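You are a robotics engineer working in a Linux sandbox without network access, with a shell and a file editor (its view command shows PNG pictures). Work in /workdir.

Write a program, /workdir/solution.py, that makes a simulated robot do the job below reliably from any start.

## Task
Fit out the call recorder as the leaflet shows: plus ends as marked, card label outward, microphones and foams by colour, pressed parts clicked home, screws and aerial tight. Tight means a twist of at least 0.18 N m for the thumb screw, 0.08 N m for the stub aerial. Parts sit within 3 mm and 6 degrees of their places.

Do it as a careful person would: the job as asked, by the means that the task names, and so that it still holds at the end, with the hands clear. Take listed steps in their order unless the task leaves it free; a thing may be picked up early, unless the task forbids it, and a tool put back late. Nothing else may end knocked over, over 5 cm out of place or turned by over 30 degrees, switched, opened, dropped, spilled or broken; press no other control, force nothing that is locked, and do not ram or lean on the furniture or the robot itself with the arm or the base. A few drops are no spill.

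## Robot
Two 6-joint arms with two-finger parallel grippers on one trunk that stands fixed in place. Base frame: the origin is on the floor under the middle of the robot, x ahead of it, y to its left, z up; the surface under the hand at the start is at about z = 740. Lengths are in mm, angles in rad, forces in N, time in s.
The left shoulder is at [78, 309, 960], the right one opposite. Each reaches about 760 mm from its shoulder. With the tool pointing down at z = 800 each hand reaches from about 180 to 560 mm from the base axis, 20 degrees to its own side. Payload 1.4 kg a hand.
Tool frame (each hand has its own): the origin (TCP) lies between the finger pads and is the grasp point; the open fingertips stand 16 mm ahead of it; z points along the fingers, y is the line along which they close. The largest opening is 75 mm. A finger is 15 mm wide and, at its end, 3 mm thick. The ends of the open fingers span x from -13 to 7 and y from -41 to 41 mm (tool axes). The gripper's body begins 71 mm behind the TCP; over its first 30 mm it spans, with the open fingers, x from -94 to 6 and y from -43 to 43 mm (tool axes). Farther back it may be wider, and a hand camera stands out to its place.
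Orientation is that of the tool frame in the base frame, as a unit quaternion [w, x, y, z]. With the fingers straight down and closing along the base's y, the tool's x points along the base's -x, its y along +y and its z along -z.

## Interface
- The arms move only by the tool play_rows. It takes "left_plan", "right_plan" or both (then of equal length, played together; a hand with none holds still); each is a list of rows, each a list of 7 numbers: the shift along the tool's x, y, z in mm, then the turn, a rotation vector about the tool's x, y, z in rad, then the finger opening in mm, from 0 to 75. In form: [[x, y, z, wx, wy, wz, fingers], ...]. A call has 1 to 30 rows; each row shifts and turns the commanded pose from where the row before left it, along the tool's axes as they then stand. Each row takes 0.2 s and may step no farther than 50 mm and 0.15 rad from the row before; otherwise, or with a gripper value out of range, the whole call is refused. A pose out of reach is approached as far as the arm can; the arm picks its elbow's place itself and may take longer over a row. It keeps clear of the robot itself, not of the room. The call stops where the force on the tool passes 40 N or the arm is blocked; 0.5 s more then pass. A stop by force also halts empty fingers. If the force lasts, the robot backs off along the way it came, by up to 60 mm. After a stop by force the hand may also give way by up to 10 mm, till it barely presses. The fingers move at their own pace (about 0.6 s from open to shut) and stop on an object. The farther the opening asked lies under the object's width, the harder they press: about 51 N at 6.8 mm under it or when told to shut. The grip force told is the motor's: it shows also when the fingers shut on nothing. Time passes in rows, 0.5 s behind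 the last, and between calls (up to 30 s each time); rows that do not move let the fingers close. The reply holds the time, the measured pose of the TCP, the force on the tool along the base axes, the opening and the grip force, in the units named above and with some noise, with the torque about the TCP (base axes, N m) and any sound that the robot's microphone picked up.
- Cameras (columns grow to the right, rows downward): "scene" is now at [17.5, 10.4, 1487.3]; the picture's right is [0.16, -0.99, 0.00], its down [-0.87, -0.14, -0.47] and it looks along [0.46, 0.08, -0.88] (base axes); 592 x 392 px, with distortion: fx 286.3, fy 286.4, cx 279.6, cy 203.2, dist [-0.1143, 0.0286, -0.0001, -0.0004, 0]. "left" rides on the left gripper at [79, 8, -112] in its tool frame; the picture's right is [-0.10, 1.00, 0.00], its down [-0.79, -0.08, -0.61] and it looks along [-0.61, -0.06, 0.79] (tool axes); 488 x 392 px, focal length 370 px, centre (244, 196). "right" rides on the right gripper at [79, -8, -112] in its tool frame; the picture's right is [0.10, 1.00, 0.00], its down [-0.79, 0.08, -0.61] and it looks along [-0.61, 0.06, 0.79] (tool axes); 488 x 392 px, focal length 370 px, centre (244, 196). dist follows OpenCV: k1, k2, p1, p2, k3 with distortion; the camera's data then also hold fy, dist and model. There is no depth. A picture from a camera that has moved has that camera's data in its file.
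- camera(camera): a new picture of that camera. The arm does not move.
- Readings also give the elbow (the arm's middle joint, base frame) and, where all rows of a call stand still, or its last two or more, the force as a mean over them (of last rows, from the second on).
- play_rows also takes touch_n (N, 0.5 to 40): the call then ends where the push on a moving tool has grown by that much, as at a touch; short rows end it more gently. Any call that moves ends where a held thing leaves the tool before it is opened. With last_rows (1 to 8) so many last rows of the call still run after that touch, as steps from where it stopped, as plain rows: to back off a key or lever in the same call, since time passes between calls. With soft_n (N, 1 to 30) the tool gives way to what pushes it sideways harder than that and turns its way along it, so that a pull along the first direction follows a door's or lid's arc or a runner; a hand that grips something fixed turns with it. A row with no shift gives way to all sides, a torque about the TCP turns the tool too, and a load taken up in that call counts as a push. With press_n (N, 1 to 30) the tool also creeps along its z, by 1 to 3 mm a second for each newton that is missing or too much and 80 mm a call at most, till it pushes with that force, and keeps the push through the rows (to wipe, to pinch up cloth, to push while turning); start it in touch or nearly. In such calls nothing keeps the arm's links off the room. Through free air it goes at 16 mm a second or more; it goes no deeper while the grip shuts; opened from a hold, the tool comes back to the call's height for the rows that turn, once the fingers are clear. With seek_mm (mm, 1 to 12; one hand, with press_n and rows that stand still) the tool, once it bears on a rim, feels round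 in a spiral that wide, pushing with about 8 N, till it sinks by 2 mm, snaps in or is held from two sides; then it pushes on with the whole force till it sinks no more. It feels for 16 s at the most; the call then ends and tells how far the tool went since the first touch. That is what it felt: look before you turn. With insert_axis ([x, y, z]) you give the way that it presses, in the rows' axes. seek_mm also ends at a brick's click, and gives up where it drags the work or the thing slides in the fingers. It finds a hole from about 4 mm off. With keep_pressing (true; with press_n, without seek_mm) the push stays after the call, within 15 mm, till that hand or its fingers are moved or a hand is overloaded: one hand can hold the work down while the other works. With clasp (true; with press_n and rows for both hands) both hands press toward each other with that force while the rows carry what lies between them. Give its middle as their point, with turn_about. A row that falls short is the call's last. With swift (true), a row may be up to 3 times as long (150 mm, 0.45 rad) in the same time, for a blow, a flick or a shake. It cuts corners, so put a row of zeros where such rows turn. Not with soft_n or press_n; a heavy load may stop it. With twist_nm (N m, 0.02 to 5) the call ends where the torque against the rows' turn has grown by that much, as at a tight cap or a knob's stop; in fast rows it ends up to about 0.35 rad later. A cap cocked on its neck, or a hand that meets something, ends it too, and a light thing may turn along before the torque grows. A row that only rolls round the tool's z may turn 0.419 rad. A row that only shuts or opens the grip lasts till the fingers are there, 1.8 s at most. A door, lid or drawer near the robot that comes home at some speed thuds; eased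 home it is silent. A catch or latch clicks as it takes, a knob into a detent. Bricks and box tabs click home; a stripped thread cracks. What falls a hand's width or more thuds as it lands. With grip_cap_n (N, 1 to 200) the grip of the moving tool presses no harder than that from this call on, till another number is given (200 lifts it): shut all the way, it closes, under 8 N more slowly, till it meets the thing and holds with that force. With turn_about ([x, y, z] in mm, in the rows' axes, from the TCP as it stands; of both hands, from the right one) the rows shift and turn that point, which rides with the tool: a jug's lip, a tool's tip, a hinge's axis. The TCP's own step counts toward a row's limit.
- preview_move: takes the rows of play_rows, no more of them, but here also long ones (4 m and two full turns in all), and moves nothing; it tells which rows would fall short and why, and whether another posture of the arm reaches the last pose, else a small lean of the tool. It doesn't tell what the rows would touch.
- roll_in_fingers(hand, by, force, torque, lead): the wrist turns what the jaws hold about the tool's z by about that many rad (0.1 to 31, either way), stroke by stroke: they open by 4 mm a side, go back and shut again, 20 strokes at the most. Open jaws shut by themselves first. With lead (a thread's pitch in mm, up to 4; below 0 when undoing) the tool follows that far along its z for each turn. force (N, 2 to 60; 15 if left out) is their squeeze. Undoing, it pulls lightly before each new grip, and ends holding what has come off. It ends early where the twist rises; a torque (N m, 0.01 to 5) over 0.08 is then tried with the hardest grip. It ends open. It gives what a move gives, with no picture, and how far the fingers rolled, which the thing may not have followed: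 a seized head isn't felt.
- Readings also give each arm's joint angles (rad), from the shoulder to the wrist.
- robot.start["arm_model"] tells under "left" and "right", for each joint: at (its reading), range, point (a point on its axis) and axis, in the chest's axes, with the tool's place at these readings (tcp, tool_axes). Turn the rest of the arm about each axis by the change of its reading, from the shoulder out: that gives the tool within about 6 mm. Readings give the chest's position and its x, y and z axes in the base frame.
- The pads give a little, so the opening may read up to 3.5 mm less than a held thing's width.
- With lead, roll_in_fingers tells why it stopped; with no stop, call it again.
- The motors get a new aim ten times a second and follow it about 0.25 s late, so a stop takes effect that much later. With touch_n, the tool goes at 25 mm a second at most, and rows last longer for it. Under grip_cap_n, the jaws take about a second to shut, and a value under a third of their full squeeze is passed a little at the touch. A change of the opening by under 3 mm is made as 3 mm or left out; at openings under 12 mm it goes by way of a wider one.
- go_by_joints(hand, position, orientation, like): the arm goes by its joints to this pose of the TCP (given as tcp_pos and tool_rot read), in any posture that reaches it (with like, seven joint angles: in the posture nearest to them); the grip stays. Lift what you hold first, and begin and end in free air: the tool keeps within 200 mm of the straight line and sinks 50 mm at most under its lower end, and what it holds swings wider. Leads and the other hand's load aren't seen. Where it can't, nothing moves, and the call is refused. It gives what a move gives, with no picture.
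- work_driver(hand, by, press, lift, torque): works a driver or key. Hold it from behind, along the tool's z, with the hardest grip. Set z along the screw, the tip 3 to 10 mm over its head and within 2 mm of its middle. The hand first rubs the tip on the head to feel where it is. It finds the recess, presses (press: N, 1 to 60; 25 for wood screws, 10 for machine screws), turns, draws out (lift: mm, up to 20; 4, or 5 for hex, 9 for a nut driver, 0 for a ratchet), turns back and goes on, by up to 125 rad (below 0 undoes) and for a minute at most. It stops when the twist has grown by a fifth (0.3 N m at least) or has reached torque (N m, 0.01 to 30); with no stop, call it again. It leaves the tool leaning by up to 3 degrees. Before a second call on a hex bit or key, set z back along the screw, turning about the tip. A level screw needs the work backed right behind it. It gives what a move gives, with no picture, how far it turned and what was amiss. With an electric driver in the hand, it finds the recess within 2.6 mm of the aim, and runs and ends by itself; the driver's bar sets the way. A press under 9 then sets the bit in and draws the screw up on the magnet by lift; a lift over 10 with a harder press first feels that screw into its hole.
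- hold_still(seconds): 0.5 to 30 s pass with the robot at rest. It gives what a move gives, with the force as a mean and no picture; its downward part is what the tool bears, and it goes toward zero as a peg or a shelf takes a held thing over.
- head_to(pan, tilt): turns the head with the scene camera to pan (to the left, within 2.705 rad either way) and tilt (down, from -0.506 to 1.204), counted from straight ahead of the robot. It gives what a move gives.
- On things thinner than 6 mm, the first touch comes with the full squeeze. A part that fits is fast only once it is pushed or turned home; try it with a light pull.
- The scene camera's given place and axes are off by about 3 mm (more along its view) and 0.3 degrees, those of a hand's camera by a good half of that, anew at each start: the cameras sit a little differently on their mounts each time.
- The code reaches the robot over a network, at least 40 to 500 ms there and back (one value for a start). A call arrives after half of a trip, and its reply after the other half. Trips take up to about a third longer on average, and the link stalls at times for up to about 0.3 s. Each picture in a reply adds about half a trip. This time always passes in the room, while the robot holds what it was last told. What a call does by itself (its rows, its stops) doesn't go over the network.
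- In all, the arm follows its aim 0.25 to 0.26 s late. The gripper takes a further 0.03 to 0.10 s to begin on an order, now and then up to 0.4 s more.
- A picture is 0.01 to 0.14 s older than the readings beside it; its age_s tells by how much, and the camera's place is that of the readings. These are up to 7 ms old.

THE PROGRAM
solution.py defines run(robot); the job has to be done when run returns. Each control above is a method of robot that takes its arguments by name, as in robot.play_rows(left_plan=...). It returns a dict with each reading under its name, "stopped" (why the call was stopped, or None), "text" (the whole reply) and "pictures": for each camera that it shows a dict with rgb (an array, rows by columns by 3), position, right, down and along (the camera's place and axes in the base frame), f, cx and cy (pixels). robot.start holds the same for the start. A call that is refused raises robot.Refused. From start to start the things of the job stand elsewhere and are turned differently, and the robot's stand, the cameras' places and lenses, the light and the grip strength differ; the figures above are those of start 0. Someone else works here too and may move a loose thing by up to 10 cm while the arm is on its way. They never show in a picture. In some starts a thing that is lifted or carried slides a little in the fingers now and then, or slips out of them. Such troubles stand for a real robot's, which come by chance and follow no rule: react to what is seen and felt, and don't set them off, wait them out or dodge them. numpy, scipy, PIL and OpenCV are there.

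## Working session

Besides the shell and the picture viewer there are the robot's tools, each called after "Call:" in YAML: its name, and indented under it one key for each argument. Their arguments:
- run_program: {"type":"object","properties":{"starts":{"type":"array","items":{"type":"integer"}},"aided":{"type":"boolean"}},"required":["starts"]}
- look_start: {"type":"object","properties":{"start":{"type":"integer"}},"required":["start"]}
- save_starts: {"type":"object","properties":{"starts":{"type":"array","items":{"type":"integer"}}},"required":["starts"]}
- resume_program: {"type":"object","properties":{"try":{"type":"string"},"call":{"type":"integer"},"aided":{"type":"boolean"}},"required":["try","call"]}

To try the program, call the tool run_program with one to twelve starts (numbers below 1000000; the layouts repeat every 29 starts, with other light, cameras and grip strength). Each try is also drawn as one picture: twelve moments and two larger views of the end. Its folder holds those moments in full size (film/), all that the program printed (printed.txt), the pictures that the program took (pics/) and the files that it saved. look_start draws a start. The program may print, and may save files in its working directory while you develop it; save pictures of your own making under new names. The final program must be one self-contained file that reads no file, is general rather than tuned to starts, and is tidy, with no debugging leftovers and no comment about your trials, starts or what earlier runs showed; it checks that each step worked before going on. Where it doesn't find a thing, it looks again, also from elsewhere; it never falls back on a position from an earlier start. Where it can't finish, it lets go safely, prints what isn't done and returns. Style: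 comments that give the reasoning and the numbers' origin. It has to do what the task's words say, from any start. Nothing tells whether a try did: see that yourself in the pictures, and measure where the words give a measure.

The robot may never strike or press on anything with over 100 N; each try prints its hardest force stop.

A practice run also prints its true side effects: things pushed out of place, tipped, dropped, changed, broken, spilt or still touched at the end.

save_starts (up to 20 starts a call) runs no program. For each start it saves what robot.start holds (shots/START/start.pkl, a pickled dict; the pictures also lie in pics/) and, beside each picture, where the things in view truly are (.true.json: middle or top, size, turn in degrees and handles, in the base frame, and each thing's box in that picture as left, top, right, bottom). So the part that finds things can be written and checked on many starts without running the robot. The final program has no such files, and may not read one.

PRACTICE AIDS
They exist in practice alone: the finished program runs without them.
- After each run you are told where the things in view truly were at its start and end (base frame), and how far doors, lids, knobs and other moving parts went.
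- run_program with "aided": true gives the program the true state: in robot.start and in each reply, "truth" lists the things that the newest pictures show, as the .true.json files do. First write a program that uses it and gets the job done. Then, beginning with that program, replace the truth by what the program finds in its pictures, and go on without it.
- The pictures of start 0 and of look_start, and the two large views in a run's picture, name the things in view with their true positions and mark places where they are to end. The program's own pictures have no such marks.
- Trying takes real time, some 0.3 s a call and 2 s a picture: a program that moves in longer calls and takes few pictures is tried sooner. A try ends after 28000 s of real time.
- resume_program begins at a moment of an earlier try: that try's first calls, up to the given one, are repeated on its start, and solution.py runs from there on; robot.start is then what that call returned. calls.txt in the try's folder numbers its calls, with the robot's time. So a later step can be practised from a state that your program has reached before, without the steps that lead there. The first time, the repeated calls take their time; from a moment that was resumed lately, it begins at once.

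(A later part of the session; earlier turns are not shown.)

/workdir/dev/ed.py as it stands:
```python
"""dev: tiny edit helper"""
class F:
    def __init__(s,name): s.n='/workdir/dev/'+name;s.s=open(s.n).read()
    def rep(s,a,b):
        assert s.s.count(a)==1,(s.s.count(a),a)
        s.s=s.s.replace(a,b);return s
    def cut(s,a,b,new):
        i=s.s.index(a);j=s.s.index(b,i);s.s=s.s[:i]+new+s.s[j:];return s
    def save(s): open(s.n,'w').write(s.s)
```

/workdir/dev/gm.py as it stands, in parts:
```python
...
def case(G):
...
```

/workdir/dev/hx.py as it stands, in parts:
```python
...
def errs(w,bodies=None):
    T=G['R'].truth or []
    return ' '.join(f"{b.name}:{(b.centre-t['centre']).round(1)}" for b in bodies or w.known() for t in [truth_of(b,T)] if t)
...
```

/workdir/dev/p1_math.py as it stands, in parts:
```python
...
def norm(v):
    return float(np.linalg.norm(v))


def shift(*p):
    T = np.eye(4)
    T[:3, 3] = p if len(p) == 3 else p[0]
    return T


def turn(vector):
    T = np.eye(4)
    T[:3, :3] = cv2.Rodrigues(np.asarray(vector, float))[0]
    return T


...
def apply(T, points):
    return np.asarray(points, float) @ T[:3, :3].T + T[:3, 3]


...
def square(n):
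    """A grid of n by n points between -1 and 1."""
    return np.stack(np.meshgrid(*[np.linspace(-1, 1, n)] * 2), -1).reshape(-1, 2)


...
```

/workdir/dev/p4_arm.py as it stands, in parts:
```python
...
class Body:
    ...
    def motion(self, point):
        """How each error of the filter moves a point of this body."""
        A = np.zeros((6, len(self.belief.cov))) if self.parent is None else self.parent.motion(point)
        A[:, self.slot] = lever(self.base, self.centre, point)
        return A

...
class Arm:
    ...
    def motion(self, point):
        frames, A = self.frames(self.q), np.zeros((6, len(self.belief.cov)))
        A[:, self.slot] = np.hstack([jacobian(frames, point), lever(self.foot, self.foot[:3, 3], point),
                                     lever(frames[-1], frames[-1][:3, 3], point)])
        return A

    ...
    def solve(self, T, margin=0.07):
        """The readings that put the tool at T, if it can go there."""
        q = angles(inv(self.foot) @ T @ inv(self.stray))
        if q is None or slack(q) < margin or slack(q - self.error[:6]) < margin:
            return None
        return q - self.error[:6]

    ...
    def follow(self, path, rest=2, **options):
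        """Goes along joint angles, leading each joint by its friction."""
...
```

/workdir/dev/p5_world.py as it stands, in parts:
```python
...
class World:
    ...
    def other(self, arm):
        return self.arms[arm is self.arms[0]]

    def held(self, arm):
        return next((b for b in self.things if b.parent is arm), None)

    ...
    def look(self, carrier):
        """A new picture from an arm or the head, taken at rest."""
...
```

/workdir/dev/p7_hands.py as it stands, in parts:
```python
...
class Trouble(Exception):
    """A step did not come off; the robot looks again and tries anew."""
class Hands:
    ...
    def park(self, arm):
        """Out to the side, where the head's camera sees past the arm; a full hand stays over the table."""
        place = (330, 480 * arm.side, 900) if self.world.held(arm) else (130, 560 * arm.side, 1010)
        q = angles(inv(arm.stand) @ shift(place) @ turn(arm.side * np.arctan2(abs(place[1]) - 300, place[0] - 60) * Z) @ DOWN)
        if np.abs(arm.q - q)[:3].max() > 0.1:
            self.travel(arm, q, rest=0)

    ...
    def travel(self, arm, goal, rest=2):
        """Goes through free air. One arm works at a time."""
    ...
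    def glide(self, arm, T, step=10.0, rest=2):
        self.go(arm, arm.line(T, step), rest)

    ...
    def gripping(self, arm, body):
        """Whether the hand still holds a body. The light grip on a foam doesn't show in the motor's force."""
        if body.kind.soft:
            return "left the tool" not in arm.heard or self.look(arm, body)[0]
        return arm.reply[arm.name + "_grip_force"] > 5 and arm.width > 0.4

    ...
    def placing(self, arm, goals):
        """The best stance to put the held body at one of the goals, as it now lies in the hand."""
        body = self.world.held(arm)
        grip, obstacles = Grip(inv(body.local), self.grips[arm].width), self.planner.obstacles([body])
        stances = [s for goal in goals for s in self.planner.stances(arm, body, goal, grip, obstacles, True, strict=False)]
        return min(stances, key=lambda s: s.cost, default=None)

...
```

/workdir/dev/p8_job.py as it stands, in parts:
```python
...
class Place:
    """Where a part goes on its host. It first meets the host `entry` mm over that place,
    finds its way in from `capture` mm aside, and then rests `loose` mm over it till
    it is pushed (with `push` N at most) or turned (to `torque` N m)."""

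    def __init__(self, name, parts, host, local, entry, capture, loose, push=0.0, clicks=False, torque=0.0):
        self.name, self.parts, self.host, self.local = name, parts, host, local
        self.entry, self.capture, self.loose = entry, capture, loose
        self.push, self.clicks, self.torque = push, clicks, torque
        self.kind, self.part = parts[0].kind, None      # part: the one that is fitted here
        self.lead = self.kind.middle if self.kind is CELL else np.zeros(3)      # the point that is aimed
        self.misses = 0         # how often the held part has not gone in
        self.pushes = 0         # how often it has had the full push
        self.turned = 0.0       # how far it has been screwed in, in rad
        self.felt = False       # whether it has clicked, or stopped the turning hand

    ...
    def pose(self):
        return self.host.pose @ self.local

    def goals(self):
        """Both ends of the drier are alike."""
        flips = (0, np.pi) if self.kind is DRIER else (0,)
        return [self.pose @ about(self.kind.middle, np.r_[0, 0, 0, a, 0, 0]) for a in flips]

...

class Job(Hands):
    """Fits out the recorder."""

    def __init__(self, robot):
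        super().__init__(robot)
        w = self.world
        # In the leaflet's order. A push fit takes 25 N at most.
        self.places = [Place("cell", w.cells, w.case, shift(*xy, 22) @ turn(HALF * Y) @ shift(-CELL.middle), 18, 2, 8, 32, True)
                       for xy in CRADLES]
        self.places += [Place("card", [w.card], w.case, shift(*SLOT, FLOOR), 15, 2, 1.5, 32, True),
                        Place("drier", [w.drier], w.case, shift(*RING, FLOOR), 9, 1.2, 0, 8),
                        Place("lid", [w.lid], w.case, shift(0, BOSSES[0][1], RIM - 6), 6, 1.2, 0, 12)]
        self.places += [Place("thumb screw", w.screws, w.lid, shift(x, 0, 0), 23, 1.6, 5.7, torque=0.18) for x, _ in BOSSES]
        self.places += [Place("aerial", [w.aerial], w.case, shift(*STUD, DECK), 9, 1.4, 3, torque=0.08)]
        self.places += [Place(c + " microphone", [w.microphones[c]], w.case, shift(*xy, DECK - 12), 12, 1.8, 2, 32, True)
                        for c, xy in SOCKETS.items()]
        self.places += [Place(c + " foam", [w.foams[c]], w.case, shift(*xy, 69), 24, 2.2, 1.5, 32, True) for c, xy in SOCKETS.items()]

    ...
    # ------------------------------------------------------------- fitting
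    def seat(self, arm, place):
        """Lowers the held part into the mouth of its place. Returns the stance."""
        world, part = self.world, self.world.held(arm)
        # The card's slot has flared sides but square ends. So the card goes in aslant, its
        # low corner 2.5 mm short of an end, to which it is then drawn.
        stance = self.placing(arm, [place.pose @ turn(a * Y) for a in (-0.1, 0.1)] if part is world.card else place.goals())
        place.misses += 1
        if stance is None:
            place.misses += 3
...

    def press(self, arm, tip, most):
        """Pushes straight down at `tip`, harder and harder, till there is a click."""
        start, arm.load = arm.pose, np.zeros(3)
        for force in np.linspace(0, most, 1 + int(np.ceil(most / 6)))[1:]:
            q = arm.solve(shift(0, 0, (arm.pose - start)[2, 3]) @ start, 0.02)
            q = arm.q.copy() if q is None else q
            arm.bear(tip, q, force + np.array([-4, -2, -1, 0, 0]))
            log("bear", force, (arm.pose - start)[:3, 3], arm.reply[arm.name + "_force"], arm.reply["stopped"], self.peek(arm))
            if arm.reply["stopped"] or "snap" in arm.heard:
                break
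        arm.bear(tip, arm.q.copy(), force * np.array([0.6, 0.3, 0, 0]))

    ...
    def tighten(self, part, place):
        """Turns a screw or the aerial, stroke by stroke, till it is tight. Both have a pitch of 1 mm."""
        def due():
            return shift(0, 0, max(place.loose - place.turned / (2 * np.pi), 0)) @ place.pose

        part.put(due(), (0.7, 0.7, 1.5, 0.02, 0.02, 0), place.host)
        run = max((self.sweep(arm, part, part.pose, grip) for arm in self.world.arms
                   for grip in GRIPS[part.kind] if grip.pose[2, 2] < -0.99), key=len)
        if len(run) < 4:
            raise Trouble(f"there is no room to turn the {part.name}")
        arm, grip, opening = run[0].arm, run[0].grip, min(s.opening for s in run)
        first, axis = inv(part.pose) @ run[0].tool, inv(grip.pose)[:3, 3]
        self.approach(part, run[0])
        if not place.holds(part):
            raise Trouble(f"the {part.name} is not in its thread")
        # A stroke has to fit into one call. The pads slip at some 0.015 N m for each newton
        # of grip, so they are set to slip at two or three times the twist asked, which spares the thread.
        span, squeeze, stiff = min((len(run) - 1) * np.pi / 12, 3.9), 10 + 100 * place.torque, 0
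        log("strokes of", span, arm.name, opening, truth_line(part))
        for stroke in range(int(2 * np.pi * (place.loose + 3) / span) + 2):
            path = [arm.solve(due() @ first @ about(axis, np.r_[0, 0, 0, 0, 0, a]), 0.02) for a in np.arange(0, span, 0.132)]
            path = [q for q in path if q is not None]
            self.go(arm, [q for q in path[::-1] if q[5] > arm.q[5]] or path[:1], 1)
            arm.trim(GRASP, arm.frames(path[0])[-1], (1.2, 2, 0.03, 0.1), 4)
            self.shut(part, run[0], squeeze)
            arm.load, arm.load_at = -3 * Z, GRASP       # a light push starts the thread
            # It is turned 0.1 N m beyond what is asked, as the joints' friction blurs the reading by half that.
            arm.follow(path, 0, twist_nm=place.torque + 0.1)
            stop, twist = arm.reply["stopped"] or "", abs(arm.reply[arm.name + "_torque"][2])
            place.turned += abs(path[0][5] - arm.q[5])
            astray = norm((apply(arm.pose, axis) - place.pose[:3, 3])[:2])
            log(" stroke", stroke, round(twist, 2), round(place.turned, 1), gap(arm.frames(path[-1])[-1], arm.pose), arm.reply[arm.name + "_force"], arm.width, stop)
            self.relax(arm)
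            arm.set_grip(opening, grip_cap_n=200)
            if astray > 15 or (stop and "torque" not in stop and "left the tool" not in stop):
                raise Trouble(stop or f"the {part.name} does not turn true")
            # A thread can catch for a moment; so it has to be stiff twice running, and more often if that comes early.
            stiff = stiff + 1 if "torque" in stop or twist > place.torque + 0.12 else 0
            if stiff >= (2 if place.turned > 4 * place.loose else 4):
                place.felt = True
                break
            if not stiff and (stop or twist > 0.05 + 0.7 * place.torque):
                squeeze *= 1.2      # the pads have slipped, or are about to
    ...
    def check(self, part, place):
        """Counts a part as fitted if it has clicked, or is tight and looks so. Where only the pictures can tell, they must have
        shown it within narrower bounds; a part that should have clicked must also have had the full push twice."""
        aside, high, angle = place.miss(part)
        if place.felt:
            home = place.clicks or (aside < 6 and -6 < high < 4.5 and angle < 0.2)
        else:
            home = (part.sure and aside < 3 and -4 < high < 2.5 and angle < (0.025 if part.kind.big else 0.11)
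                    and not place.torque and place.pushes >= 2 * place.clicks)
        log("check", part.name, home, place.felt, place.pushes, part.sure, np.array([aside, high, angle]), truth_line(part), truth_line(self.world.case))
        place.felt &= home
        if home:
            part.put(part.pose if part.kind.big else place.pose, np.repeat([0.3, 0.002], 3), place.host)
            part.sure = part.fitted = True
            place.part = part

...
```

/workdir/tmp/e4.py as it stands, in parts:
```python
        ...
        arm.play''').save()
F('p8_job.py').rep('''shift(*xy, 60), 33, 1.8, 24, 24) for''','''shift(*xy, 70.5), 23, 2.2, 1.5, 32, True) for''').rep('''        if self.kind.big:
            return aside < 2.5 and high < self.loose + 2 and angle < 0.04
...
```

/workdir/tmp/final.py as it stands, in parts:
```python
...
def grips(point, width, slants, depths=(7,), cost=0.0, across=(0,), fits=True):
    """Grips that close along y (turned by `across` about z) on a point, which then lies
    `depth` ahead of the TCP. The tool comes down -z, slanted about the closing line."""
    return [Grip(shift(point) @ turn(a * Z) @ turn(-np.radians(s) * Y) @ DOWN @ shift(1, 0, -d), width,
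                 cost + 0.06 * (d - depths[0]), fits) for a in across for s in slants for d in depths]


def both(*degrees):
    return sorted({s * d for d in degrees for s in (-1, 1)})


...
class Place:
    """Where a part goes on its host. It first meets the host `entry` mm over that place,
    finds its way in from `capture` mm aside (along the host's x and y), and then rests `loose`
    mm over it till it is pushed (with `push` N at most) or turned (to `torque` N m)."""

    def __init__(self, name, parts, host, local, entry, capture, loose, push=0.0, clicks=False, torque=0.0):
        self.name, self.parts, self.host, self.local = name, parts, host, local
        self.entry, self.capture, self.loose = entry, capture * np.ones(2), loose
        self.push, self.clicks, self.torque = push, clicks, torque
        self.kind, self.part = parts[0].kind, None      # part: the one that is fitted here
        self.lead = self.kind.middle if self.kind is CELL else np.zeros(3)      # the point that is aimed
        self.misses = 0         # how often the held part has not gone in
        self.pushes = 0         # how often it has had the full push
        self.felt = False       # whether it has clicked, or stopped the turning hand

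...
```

```bash
cd /workdir/dev; cat > /tmp/e6.py <<'E'
from ed import F
F('p8_job.py').rep("class Job(Hands):",'''class Aim:
    """A held part on its way to a place, and how it is to be turned there."""

    def __init__(self, stance, part, place):
        self.arm, self.part, self.place = stance.arm, part, place
        self.spin = inv(place.pose) @ stance.tool @ part.local
        self.lead = apply(inv(self.spin), place.lead)       # the aimed point, on the part

    @property
    def tip(self):
        """The aimed point, on the tool."""
        return apply(self.part.local, self.lead)

    @property
    def over(self):
        """Where that point is, counted from where it is to end."""
        return apply(self.part.pose, self.lead) - apply(self.place.pose @ self.spin, self.lead)

    def tool(self, height, aside=(0, 0)):
        return shift(*aside, height) @ self.place.pose @ self.spin @ inv(self.part.local)

    def trim(self, height, aside, within, **options):
        """Sets the part at this height, to `within` mm sideways."""
        kind = self.part.kind
        yaw = 0.005 if kind.big else 0.02 if kind.turns or kind is CELL else 0.2
        self.arm.trim(self.tip, self.tool(height, aside), (within, 1.8, 0.012 if kind.big else 0.03, yaw), **options)

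    def poise(self, height, aside):
        """Sets the part so that a dip will bring it to the mouth at `aside`. Returns where it will truly come."""
        drift, entry = self.arm.arc(self.tip)[0][:2], self.place.entry
        self.trim(height, aside - drift * (height - entry), max(0.35 * self.place.capture.min(), 0.4), drift=drift)
        return self.over[:2] + drift * (self.over[2] - entry)

    def dip(self, height):
        self.arm.dip(self.tip, self.over[2] - height)

    def probe(self, height):
        """Whether the part gets down to this height. On a rim, the dip presses with some 3 N."""
        for _ in range(2):
            if self.over[2] > height:
                self.dip(height - 4.5)
        return self.over[2] < height


class Job(Hands):''').cut("    def seat(self","    def press(self",'''    def line_up(self, aim):
        """Brings the held part over its place, and looks at both."""
        world, arm, part, place = self.world, aim.arm, aim.part, aim.place
        hosts = [world.case] + [place.host] * (place.host is not world.case)
        # The lid comes down a little away from the deck, whose top is 12 mm over the rim.
        # The card is looked at beside its slot, which looks like its edge.
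        clear, away = {LID: (12, 3), CARD: (place.entry, 16)}.get(part.kind, (place.entry, 0))
        shy = -away * world.case.pose[:2, 1]
        self.park(world.other(arm))
        self.travel(arm, arm.solve(aim.tool(clear + 30, shy), 0.03))
        self.look(arm, *hosts, part)
        if not (self.gripping(arm, part) and world.case.sure):
            raise Trouble(f"the {part.name} or the case is not where it was")
        shy *= part is world.lid
        self.glide(arm, aim.tool(clear + 14, shy), 8, 0)
        self.glide(arm, aim.tool(clear + 6, shy), 3)
        self.look(arm, *hosts, *[part] * (part is not world.card), slid=1.5)
        log("in hand", gap(inv(self.grips[arm].pose), part.local), errs(world, [*hosts, part]))

    def feel(self, aim, depth):
        """Hops till the held part sinks `depth` mm into the mouth of its place. The pictures leave some doubt of
        where that is: each hop goes for the likeliest spot, and one that fails makes those round it unlikely."""
        world, arm, part, place = self.world, aim.arm, aim.part, aim.place
        point, height = apply(part.pose, aim.lead), place.entry + (3 if part is world.lid else 4.5)
        A = (part.motion(point) - place.host.motion(point))[:2]
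        doubt, spots = 2 * A @ world.belief.cov @ A.T + np.eye(2), square(41) * 6
        chance = np.exp(-0.5 * (spots @ np.linalg.inv(doubt) * spots).sum(1)) + 0.01
        mouth = place.host.pose[:2, :2] / place.capture
        near = np.linalg.norm((spots[:, None] - spots) @ mouth, axis=-1) < 1
        for _ in range(2 if part.kind.soft else 12):
            if part is world.lid and aim.over[2] > 11:
                shy = -3 * world.case.pose[:2, 1]
                aim.trim(17, shy, 1.2, tries=4)
                self.glide(arm, aim.tool(8.5, shy), 3)
            aside = aim.poise(height, spots[(near @ chance * (1 - 0.002 * (spots ** 2).sum(1))).argmax()])
            if part.kind.soft:
                # A foam that meets the rim slides in the light grip, which only a picture tells.
                aim.dip(place.entry - 2)
                self.glide(arm, aim.tool(place.entry - 10, aside), 2)
                self.look(arm, part, slid=2, guesses=[shift(0, 0, place.entry - aim.over[2]) @ part.pose])
            sunk = aim.over[2] < place.entry - depth if part.kind.soft else aim.probe(place.entry - depth)
            log("hop", aside @ place.host.pose[:2, :2], "->", aim.over @ place.host.pose[:3, :3], arm.reply[arm.name + "_force"], np.sqrt(np.diag(doubt)))
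            if sunk:
                return (aside + aim.over[:2]) / 2
            chance[np.linalg.norm((spots - aside) @ mouth, axis=1) < 1] *= 0.15
            aim.dip(height)
        place.misses += 2 * part.kind.soft      # it has slid as far as the fingers allow
        raise Trouble(f"the {part.name} did not find its way in")

    def thread(self, aim):
        """Starts the card in its slot, which is only 0.6 mm longer and 1 mm wider than it. It goes in aslant, its
        low corner 5 mm short of one end; then it is drawn to that end and set upright. Returns where the slot is."""
        arm, card, place = aim.arm, aim.part, aim.place
        way = np.sign(aim.spin[0, 2]) * place.pose[:3, 0]
        aim.spin = shift(-5 * np.sign(aim.spin[0, 2]) * X) @ aim.spin
        # A touch on the slot's wall tells how far the card stands out of the fingers.
        aim.poise(place.entry + 4.5, 3.4 * place.pose[:2, 1])
        aim.dip(place.entry - 6)
        log("touch", aim.over @ place.pose[:3, :3], arm.reply[arm.name + "_force"])
        if -3 < aim.over[2] - place.entry < 5:
            card.local = inv(arm.pose) @ shift(0, 0, place.entry - aim.over[2]) @ card.pose
        aim.dip(place.entry + 4.5)
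        self.feel(aim, 2)
        over, arm.load, arm.load_at = aim.over, 1.5 * way, aim.tip
        self.glide(arm, aim.tool(over[2] + 0.5, (over + (6.5 - over @ way) * way)[:2]), 2, 1)
        log("drawn", aim.over @ place.pose[:3, :3], arm.reply[arm.name + "_force"])
        aim.spin = np.eye(4)
        self.glide(arm, aim.tool(over[2] - 2.5, (aim.over + way)[:2]), 2, 1)
        log("upright", aim.over @ place.pose[:3, :3], arm.reply[arm.name + "_force"])
        arm.load = 0.5 * way
        return aim.over[:2]

    def seat(self, arm, place):
        """Lowers the held part into the mouth of its place. Returns the stance."""
        part = self.world.held(arm)
        # At 0.22 rad, the card's slanted length just passes the slot.
        stance = self.placing(arm, [place.pose @ turn(a * Y) for a in (-0.22, 0.22)] if part.kind is CARD else place.goals())
        place.misses += 1
        if stance is None:
            place.misses += 3
            raise Trouble(f"the {part.name} lies badly in the hand")
        aim = Aim(stance, part, place)
        self.line_up(aim)
        aside = self.thread(aim) if part.kind is CARD else self.feel(aim, min(4.5, (place.entry - place.loose) / 2))
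        self.glide(arm, aim.tool(place.loose - 4, aside), 3)
        log("glided", aim.over, arm.reply[arm.name + "_force"])
        if aim.over[2] > place.loose + 2.5 and "snap" not in arm.heard:
            self.press(arm, aim.tip, 6)
        if (aim.over[2] > place.loose + 3.5 or norm(aim.over[:2]) > 9) and "snap" not in arm.heard:
            raise Trouble(f"the {part.name} did not go down into its place")
        return stance

''').rep("15, 2, 1.5, 32, True)","12.6, (4, 0.8), 5, 32, True)").rep("self.entry, self.capture, self.loose = entry, capture, loose","self.entry, self.capture, self.loose = entry, capture * np.ones(2), loose").rep(
"""    finds its way in from `capture` mm aside, and then rests `loose` mm over it till
    it is pushed (with `push` N at most) or turned (to `torque` N m).\"\"\"""",
"""    finds its way in from `capture` mm aside (along the host's x and y), and then rests `loose`
    mm over it till it is pushed (with `push` N at most) or turned (to `torque` N m).\"\"\"""").cut("        # A stroke has to fit into one call.","        log(\"strokes of\"",
'''        # A stroke has to fit into one call. The pads slip at some 0.013 N m for each newton
        # of grip; they are set to slip at about twice the twist asked, which spares the thread.
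        span, squeeze, stiff = min((len(run) - 1) * np.pi / 12, 3.9), 10 + 90 * place.torque, 0
''').cut("            # It is turned 0.1 N m beyond","            stop, twist =","            arm.follow(path, 0)\n").cut("            if astray > 15 or","        part.put(due(), (0.7, 0.7, 1.5, 0.02, 0.02, 0), place.host)\n        self.draw_back",
'''            if astray > 15 or (stop and "left the tool" not in stop):
                raise Trouble(stop or f"the {part.name} does not turn true")
            # The joints' friction adds up to 0.08 N m to the reading. So the twist has to be felt
            # twice, and more often if it comes before the thread can have run down.
            if twist > place.torque + 0.08:
                stiff += 1
            elif stop or twist > 0.11:
                squeeze *= 1.15     # the pads slip too soon
            if stiff >= (2 if place.turned > 5 * place.loose else 4):
                place.felt = True
                break
''').rep("(aside < 6 and -6 < high < 4.5 and angle < 0.2)","(aside < 6 and -6 < high < 3 and angle < 0.2)").rep("place.loose + 3) / span) + 2)","place.loose + 2) / span) + 5)").save()
E
PYTHONPATH=.:$PYTHONPATH python /tmp/e6.py; python -c "import p8_job"; for s in 59 63 70 78; do ls ../runs/024_start$s/state | tr '\n' ' ' | cut -c1-100; grep -m1 "advance card" ../runs/024_start$s/log.txt; done; grep -n "snap" ../runs/024_start*/log.txt | wc -l
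```

```text
0067.pkl 0082.pkl 0102.pkl 0115.pkl 0134.pkl 0148.pkl 0168.pkl 0183.pkl 0211.pkl 0230.pkl 0240.pkl 0
[230 389] advance card
0110.pkl 0125.pkl 0146.pkl 0162.pkl 0182.pkl 0197.pkl 0218.pkl 0233.pkl 0252.pkl 0267.pkl 0286.pkl 0
[252 444] advance card
0113.pkl 0139.pkl 0163.pkl 0180.pkl 0203.pkl 0217.pkl 0241.pkl 0264.pkl 0292.pkl 0318.pkl 0331.pkl 0
[318 517] advance card
0083.pkl 0097.pkl 0117.pkl 0135.pkl 0157.pkl 0172.pkl 0193.pkl 0208.pkl 0230.pkl 0244.pkl 0263.pkl 0
[230 455] advance card
31
```

```bash
cd /workdir && ls dev && wc -l dev/p*.py && cat solution.py && cat dev/build.py && ls runs | tail -8
```

```text
__pycache__
ba.py
base0.py
build.py
drv1.py
drv_full.py
dry.py
dv.py
ed.py
gm.py
gm2.py
head.txt
hx.py
old_p3.py
old_p4.py
ov.py
p1_math.py
p2_models.py
p3_vision.py
p4_arm.py
p5_world.py
p6_plan.py
p7_hands.py
p8_job.py
rv.py
sheet.py
tw.py
   168 dev/p1_math.py
   194 dev/p2_models.py
   343 dev/p3_vision.py
   420 dev/p4_arm.py
   363 dev/p5_world.py
   232 dev/p6_plan.py
   346 dev/p7_hands.py
   533 dev/p8_job.py
  2599 total
import sys; sys.path.insert(0,'/workdir/dev')
from hx import *
def run(robot):
    h=attach(robot,Job);G["most"]=6;G["cap"]=1700
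    try: h.work()
    except Capped: print('capped')
    summary(h)
"""dev: joins the parts into one self-contained file"""
import re,sys,ast
out=[]
for n in ('p1_math','p2_models','p3_vision','p4_arm','p5_world','p6_plan','p7_hands','p8_job'):
    lines=[l for l in open(f'/workdir/dev/{n}.py').read().split('\n')
           if not(re.match(r'from p\d_',l) or '# DEV' in l or re.match(r'\s*log\(',l))]
    out.append('\n'.join(lines).strip('\n'))
text=open('/workdir/dev/head.txt').read()+'\n\n\n'.join(out)+'\n\n\ndef run(robot):\n    Job(robot).work()\n'
text=re.sub(r'\n{4,}','\n\n\n',text);text=re.sub(r'\n\n\n(?=    )','\n\n',text)
ast.parse(text)
assert not re.search(r'\b(log|errs|truth_line|peek)\(',re.sub(r'np\.log\w*\(','',text))
open(sys.argv[1] if len(sys.argv)>1 else '/workdir/solution.py','w').write(text);print(len(text.split('\n')),'lines')
023_start59
023_start63
023_start70
023_start78
024_start59
024_start63
024_start70
024_start78
```

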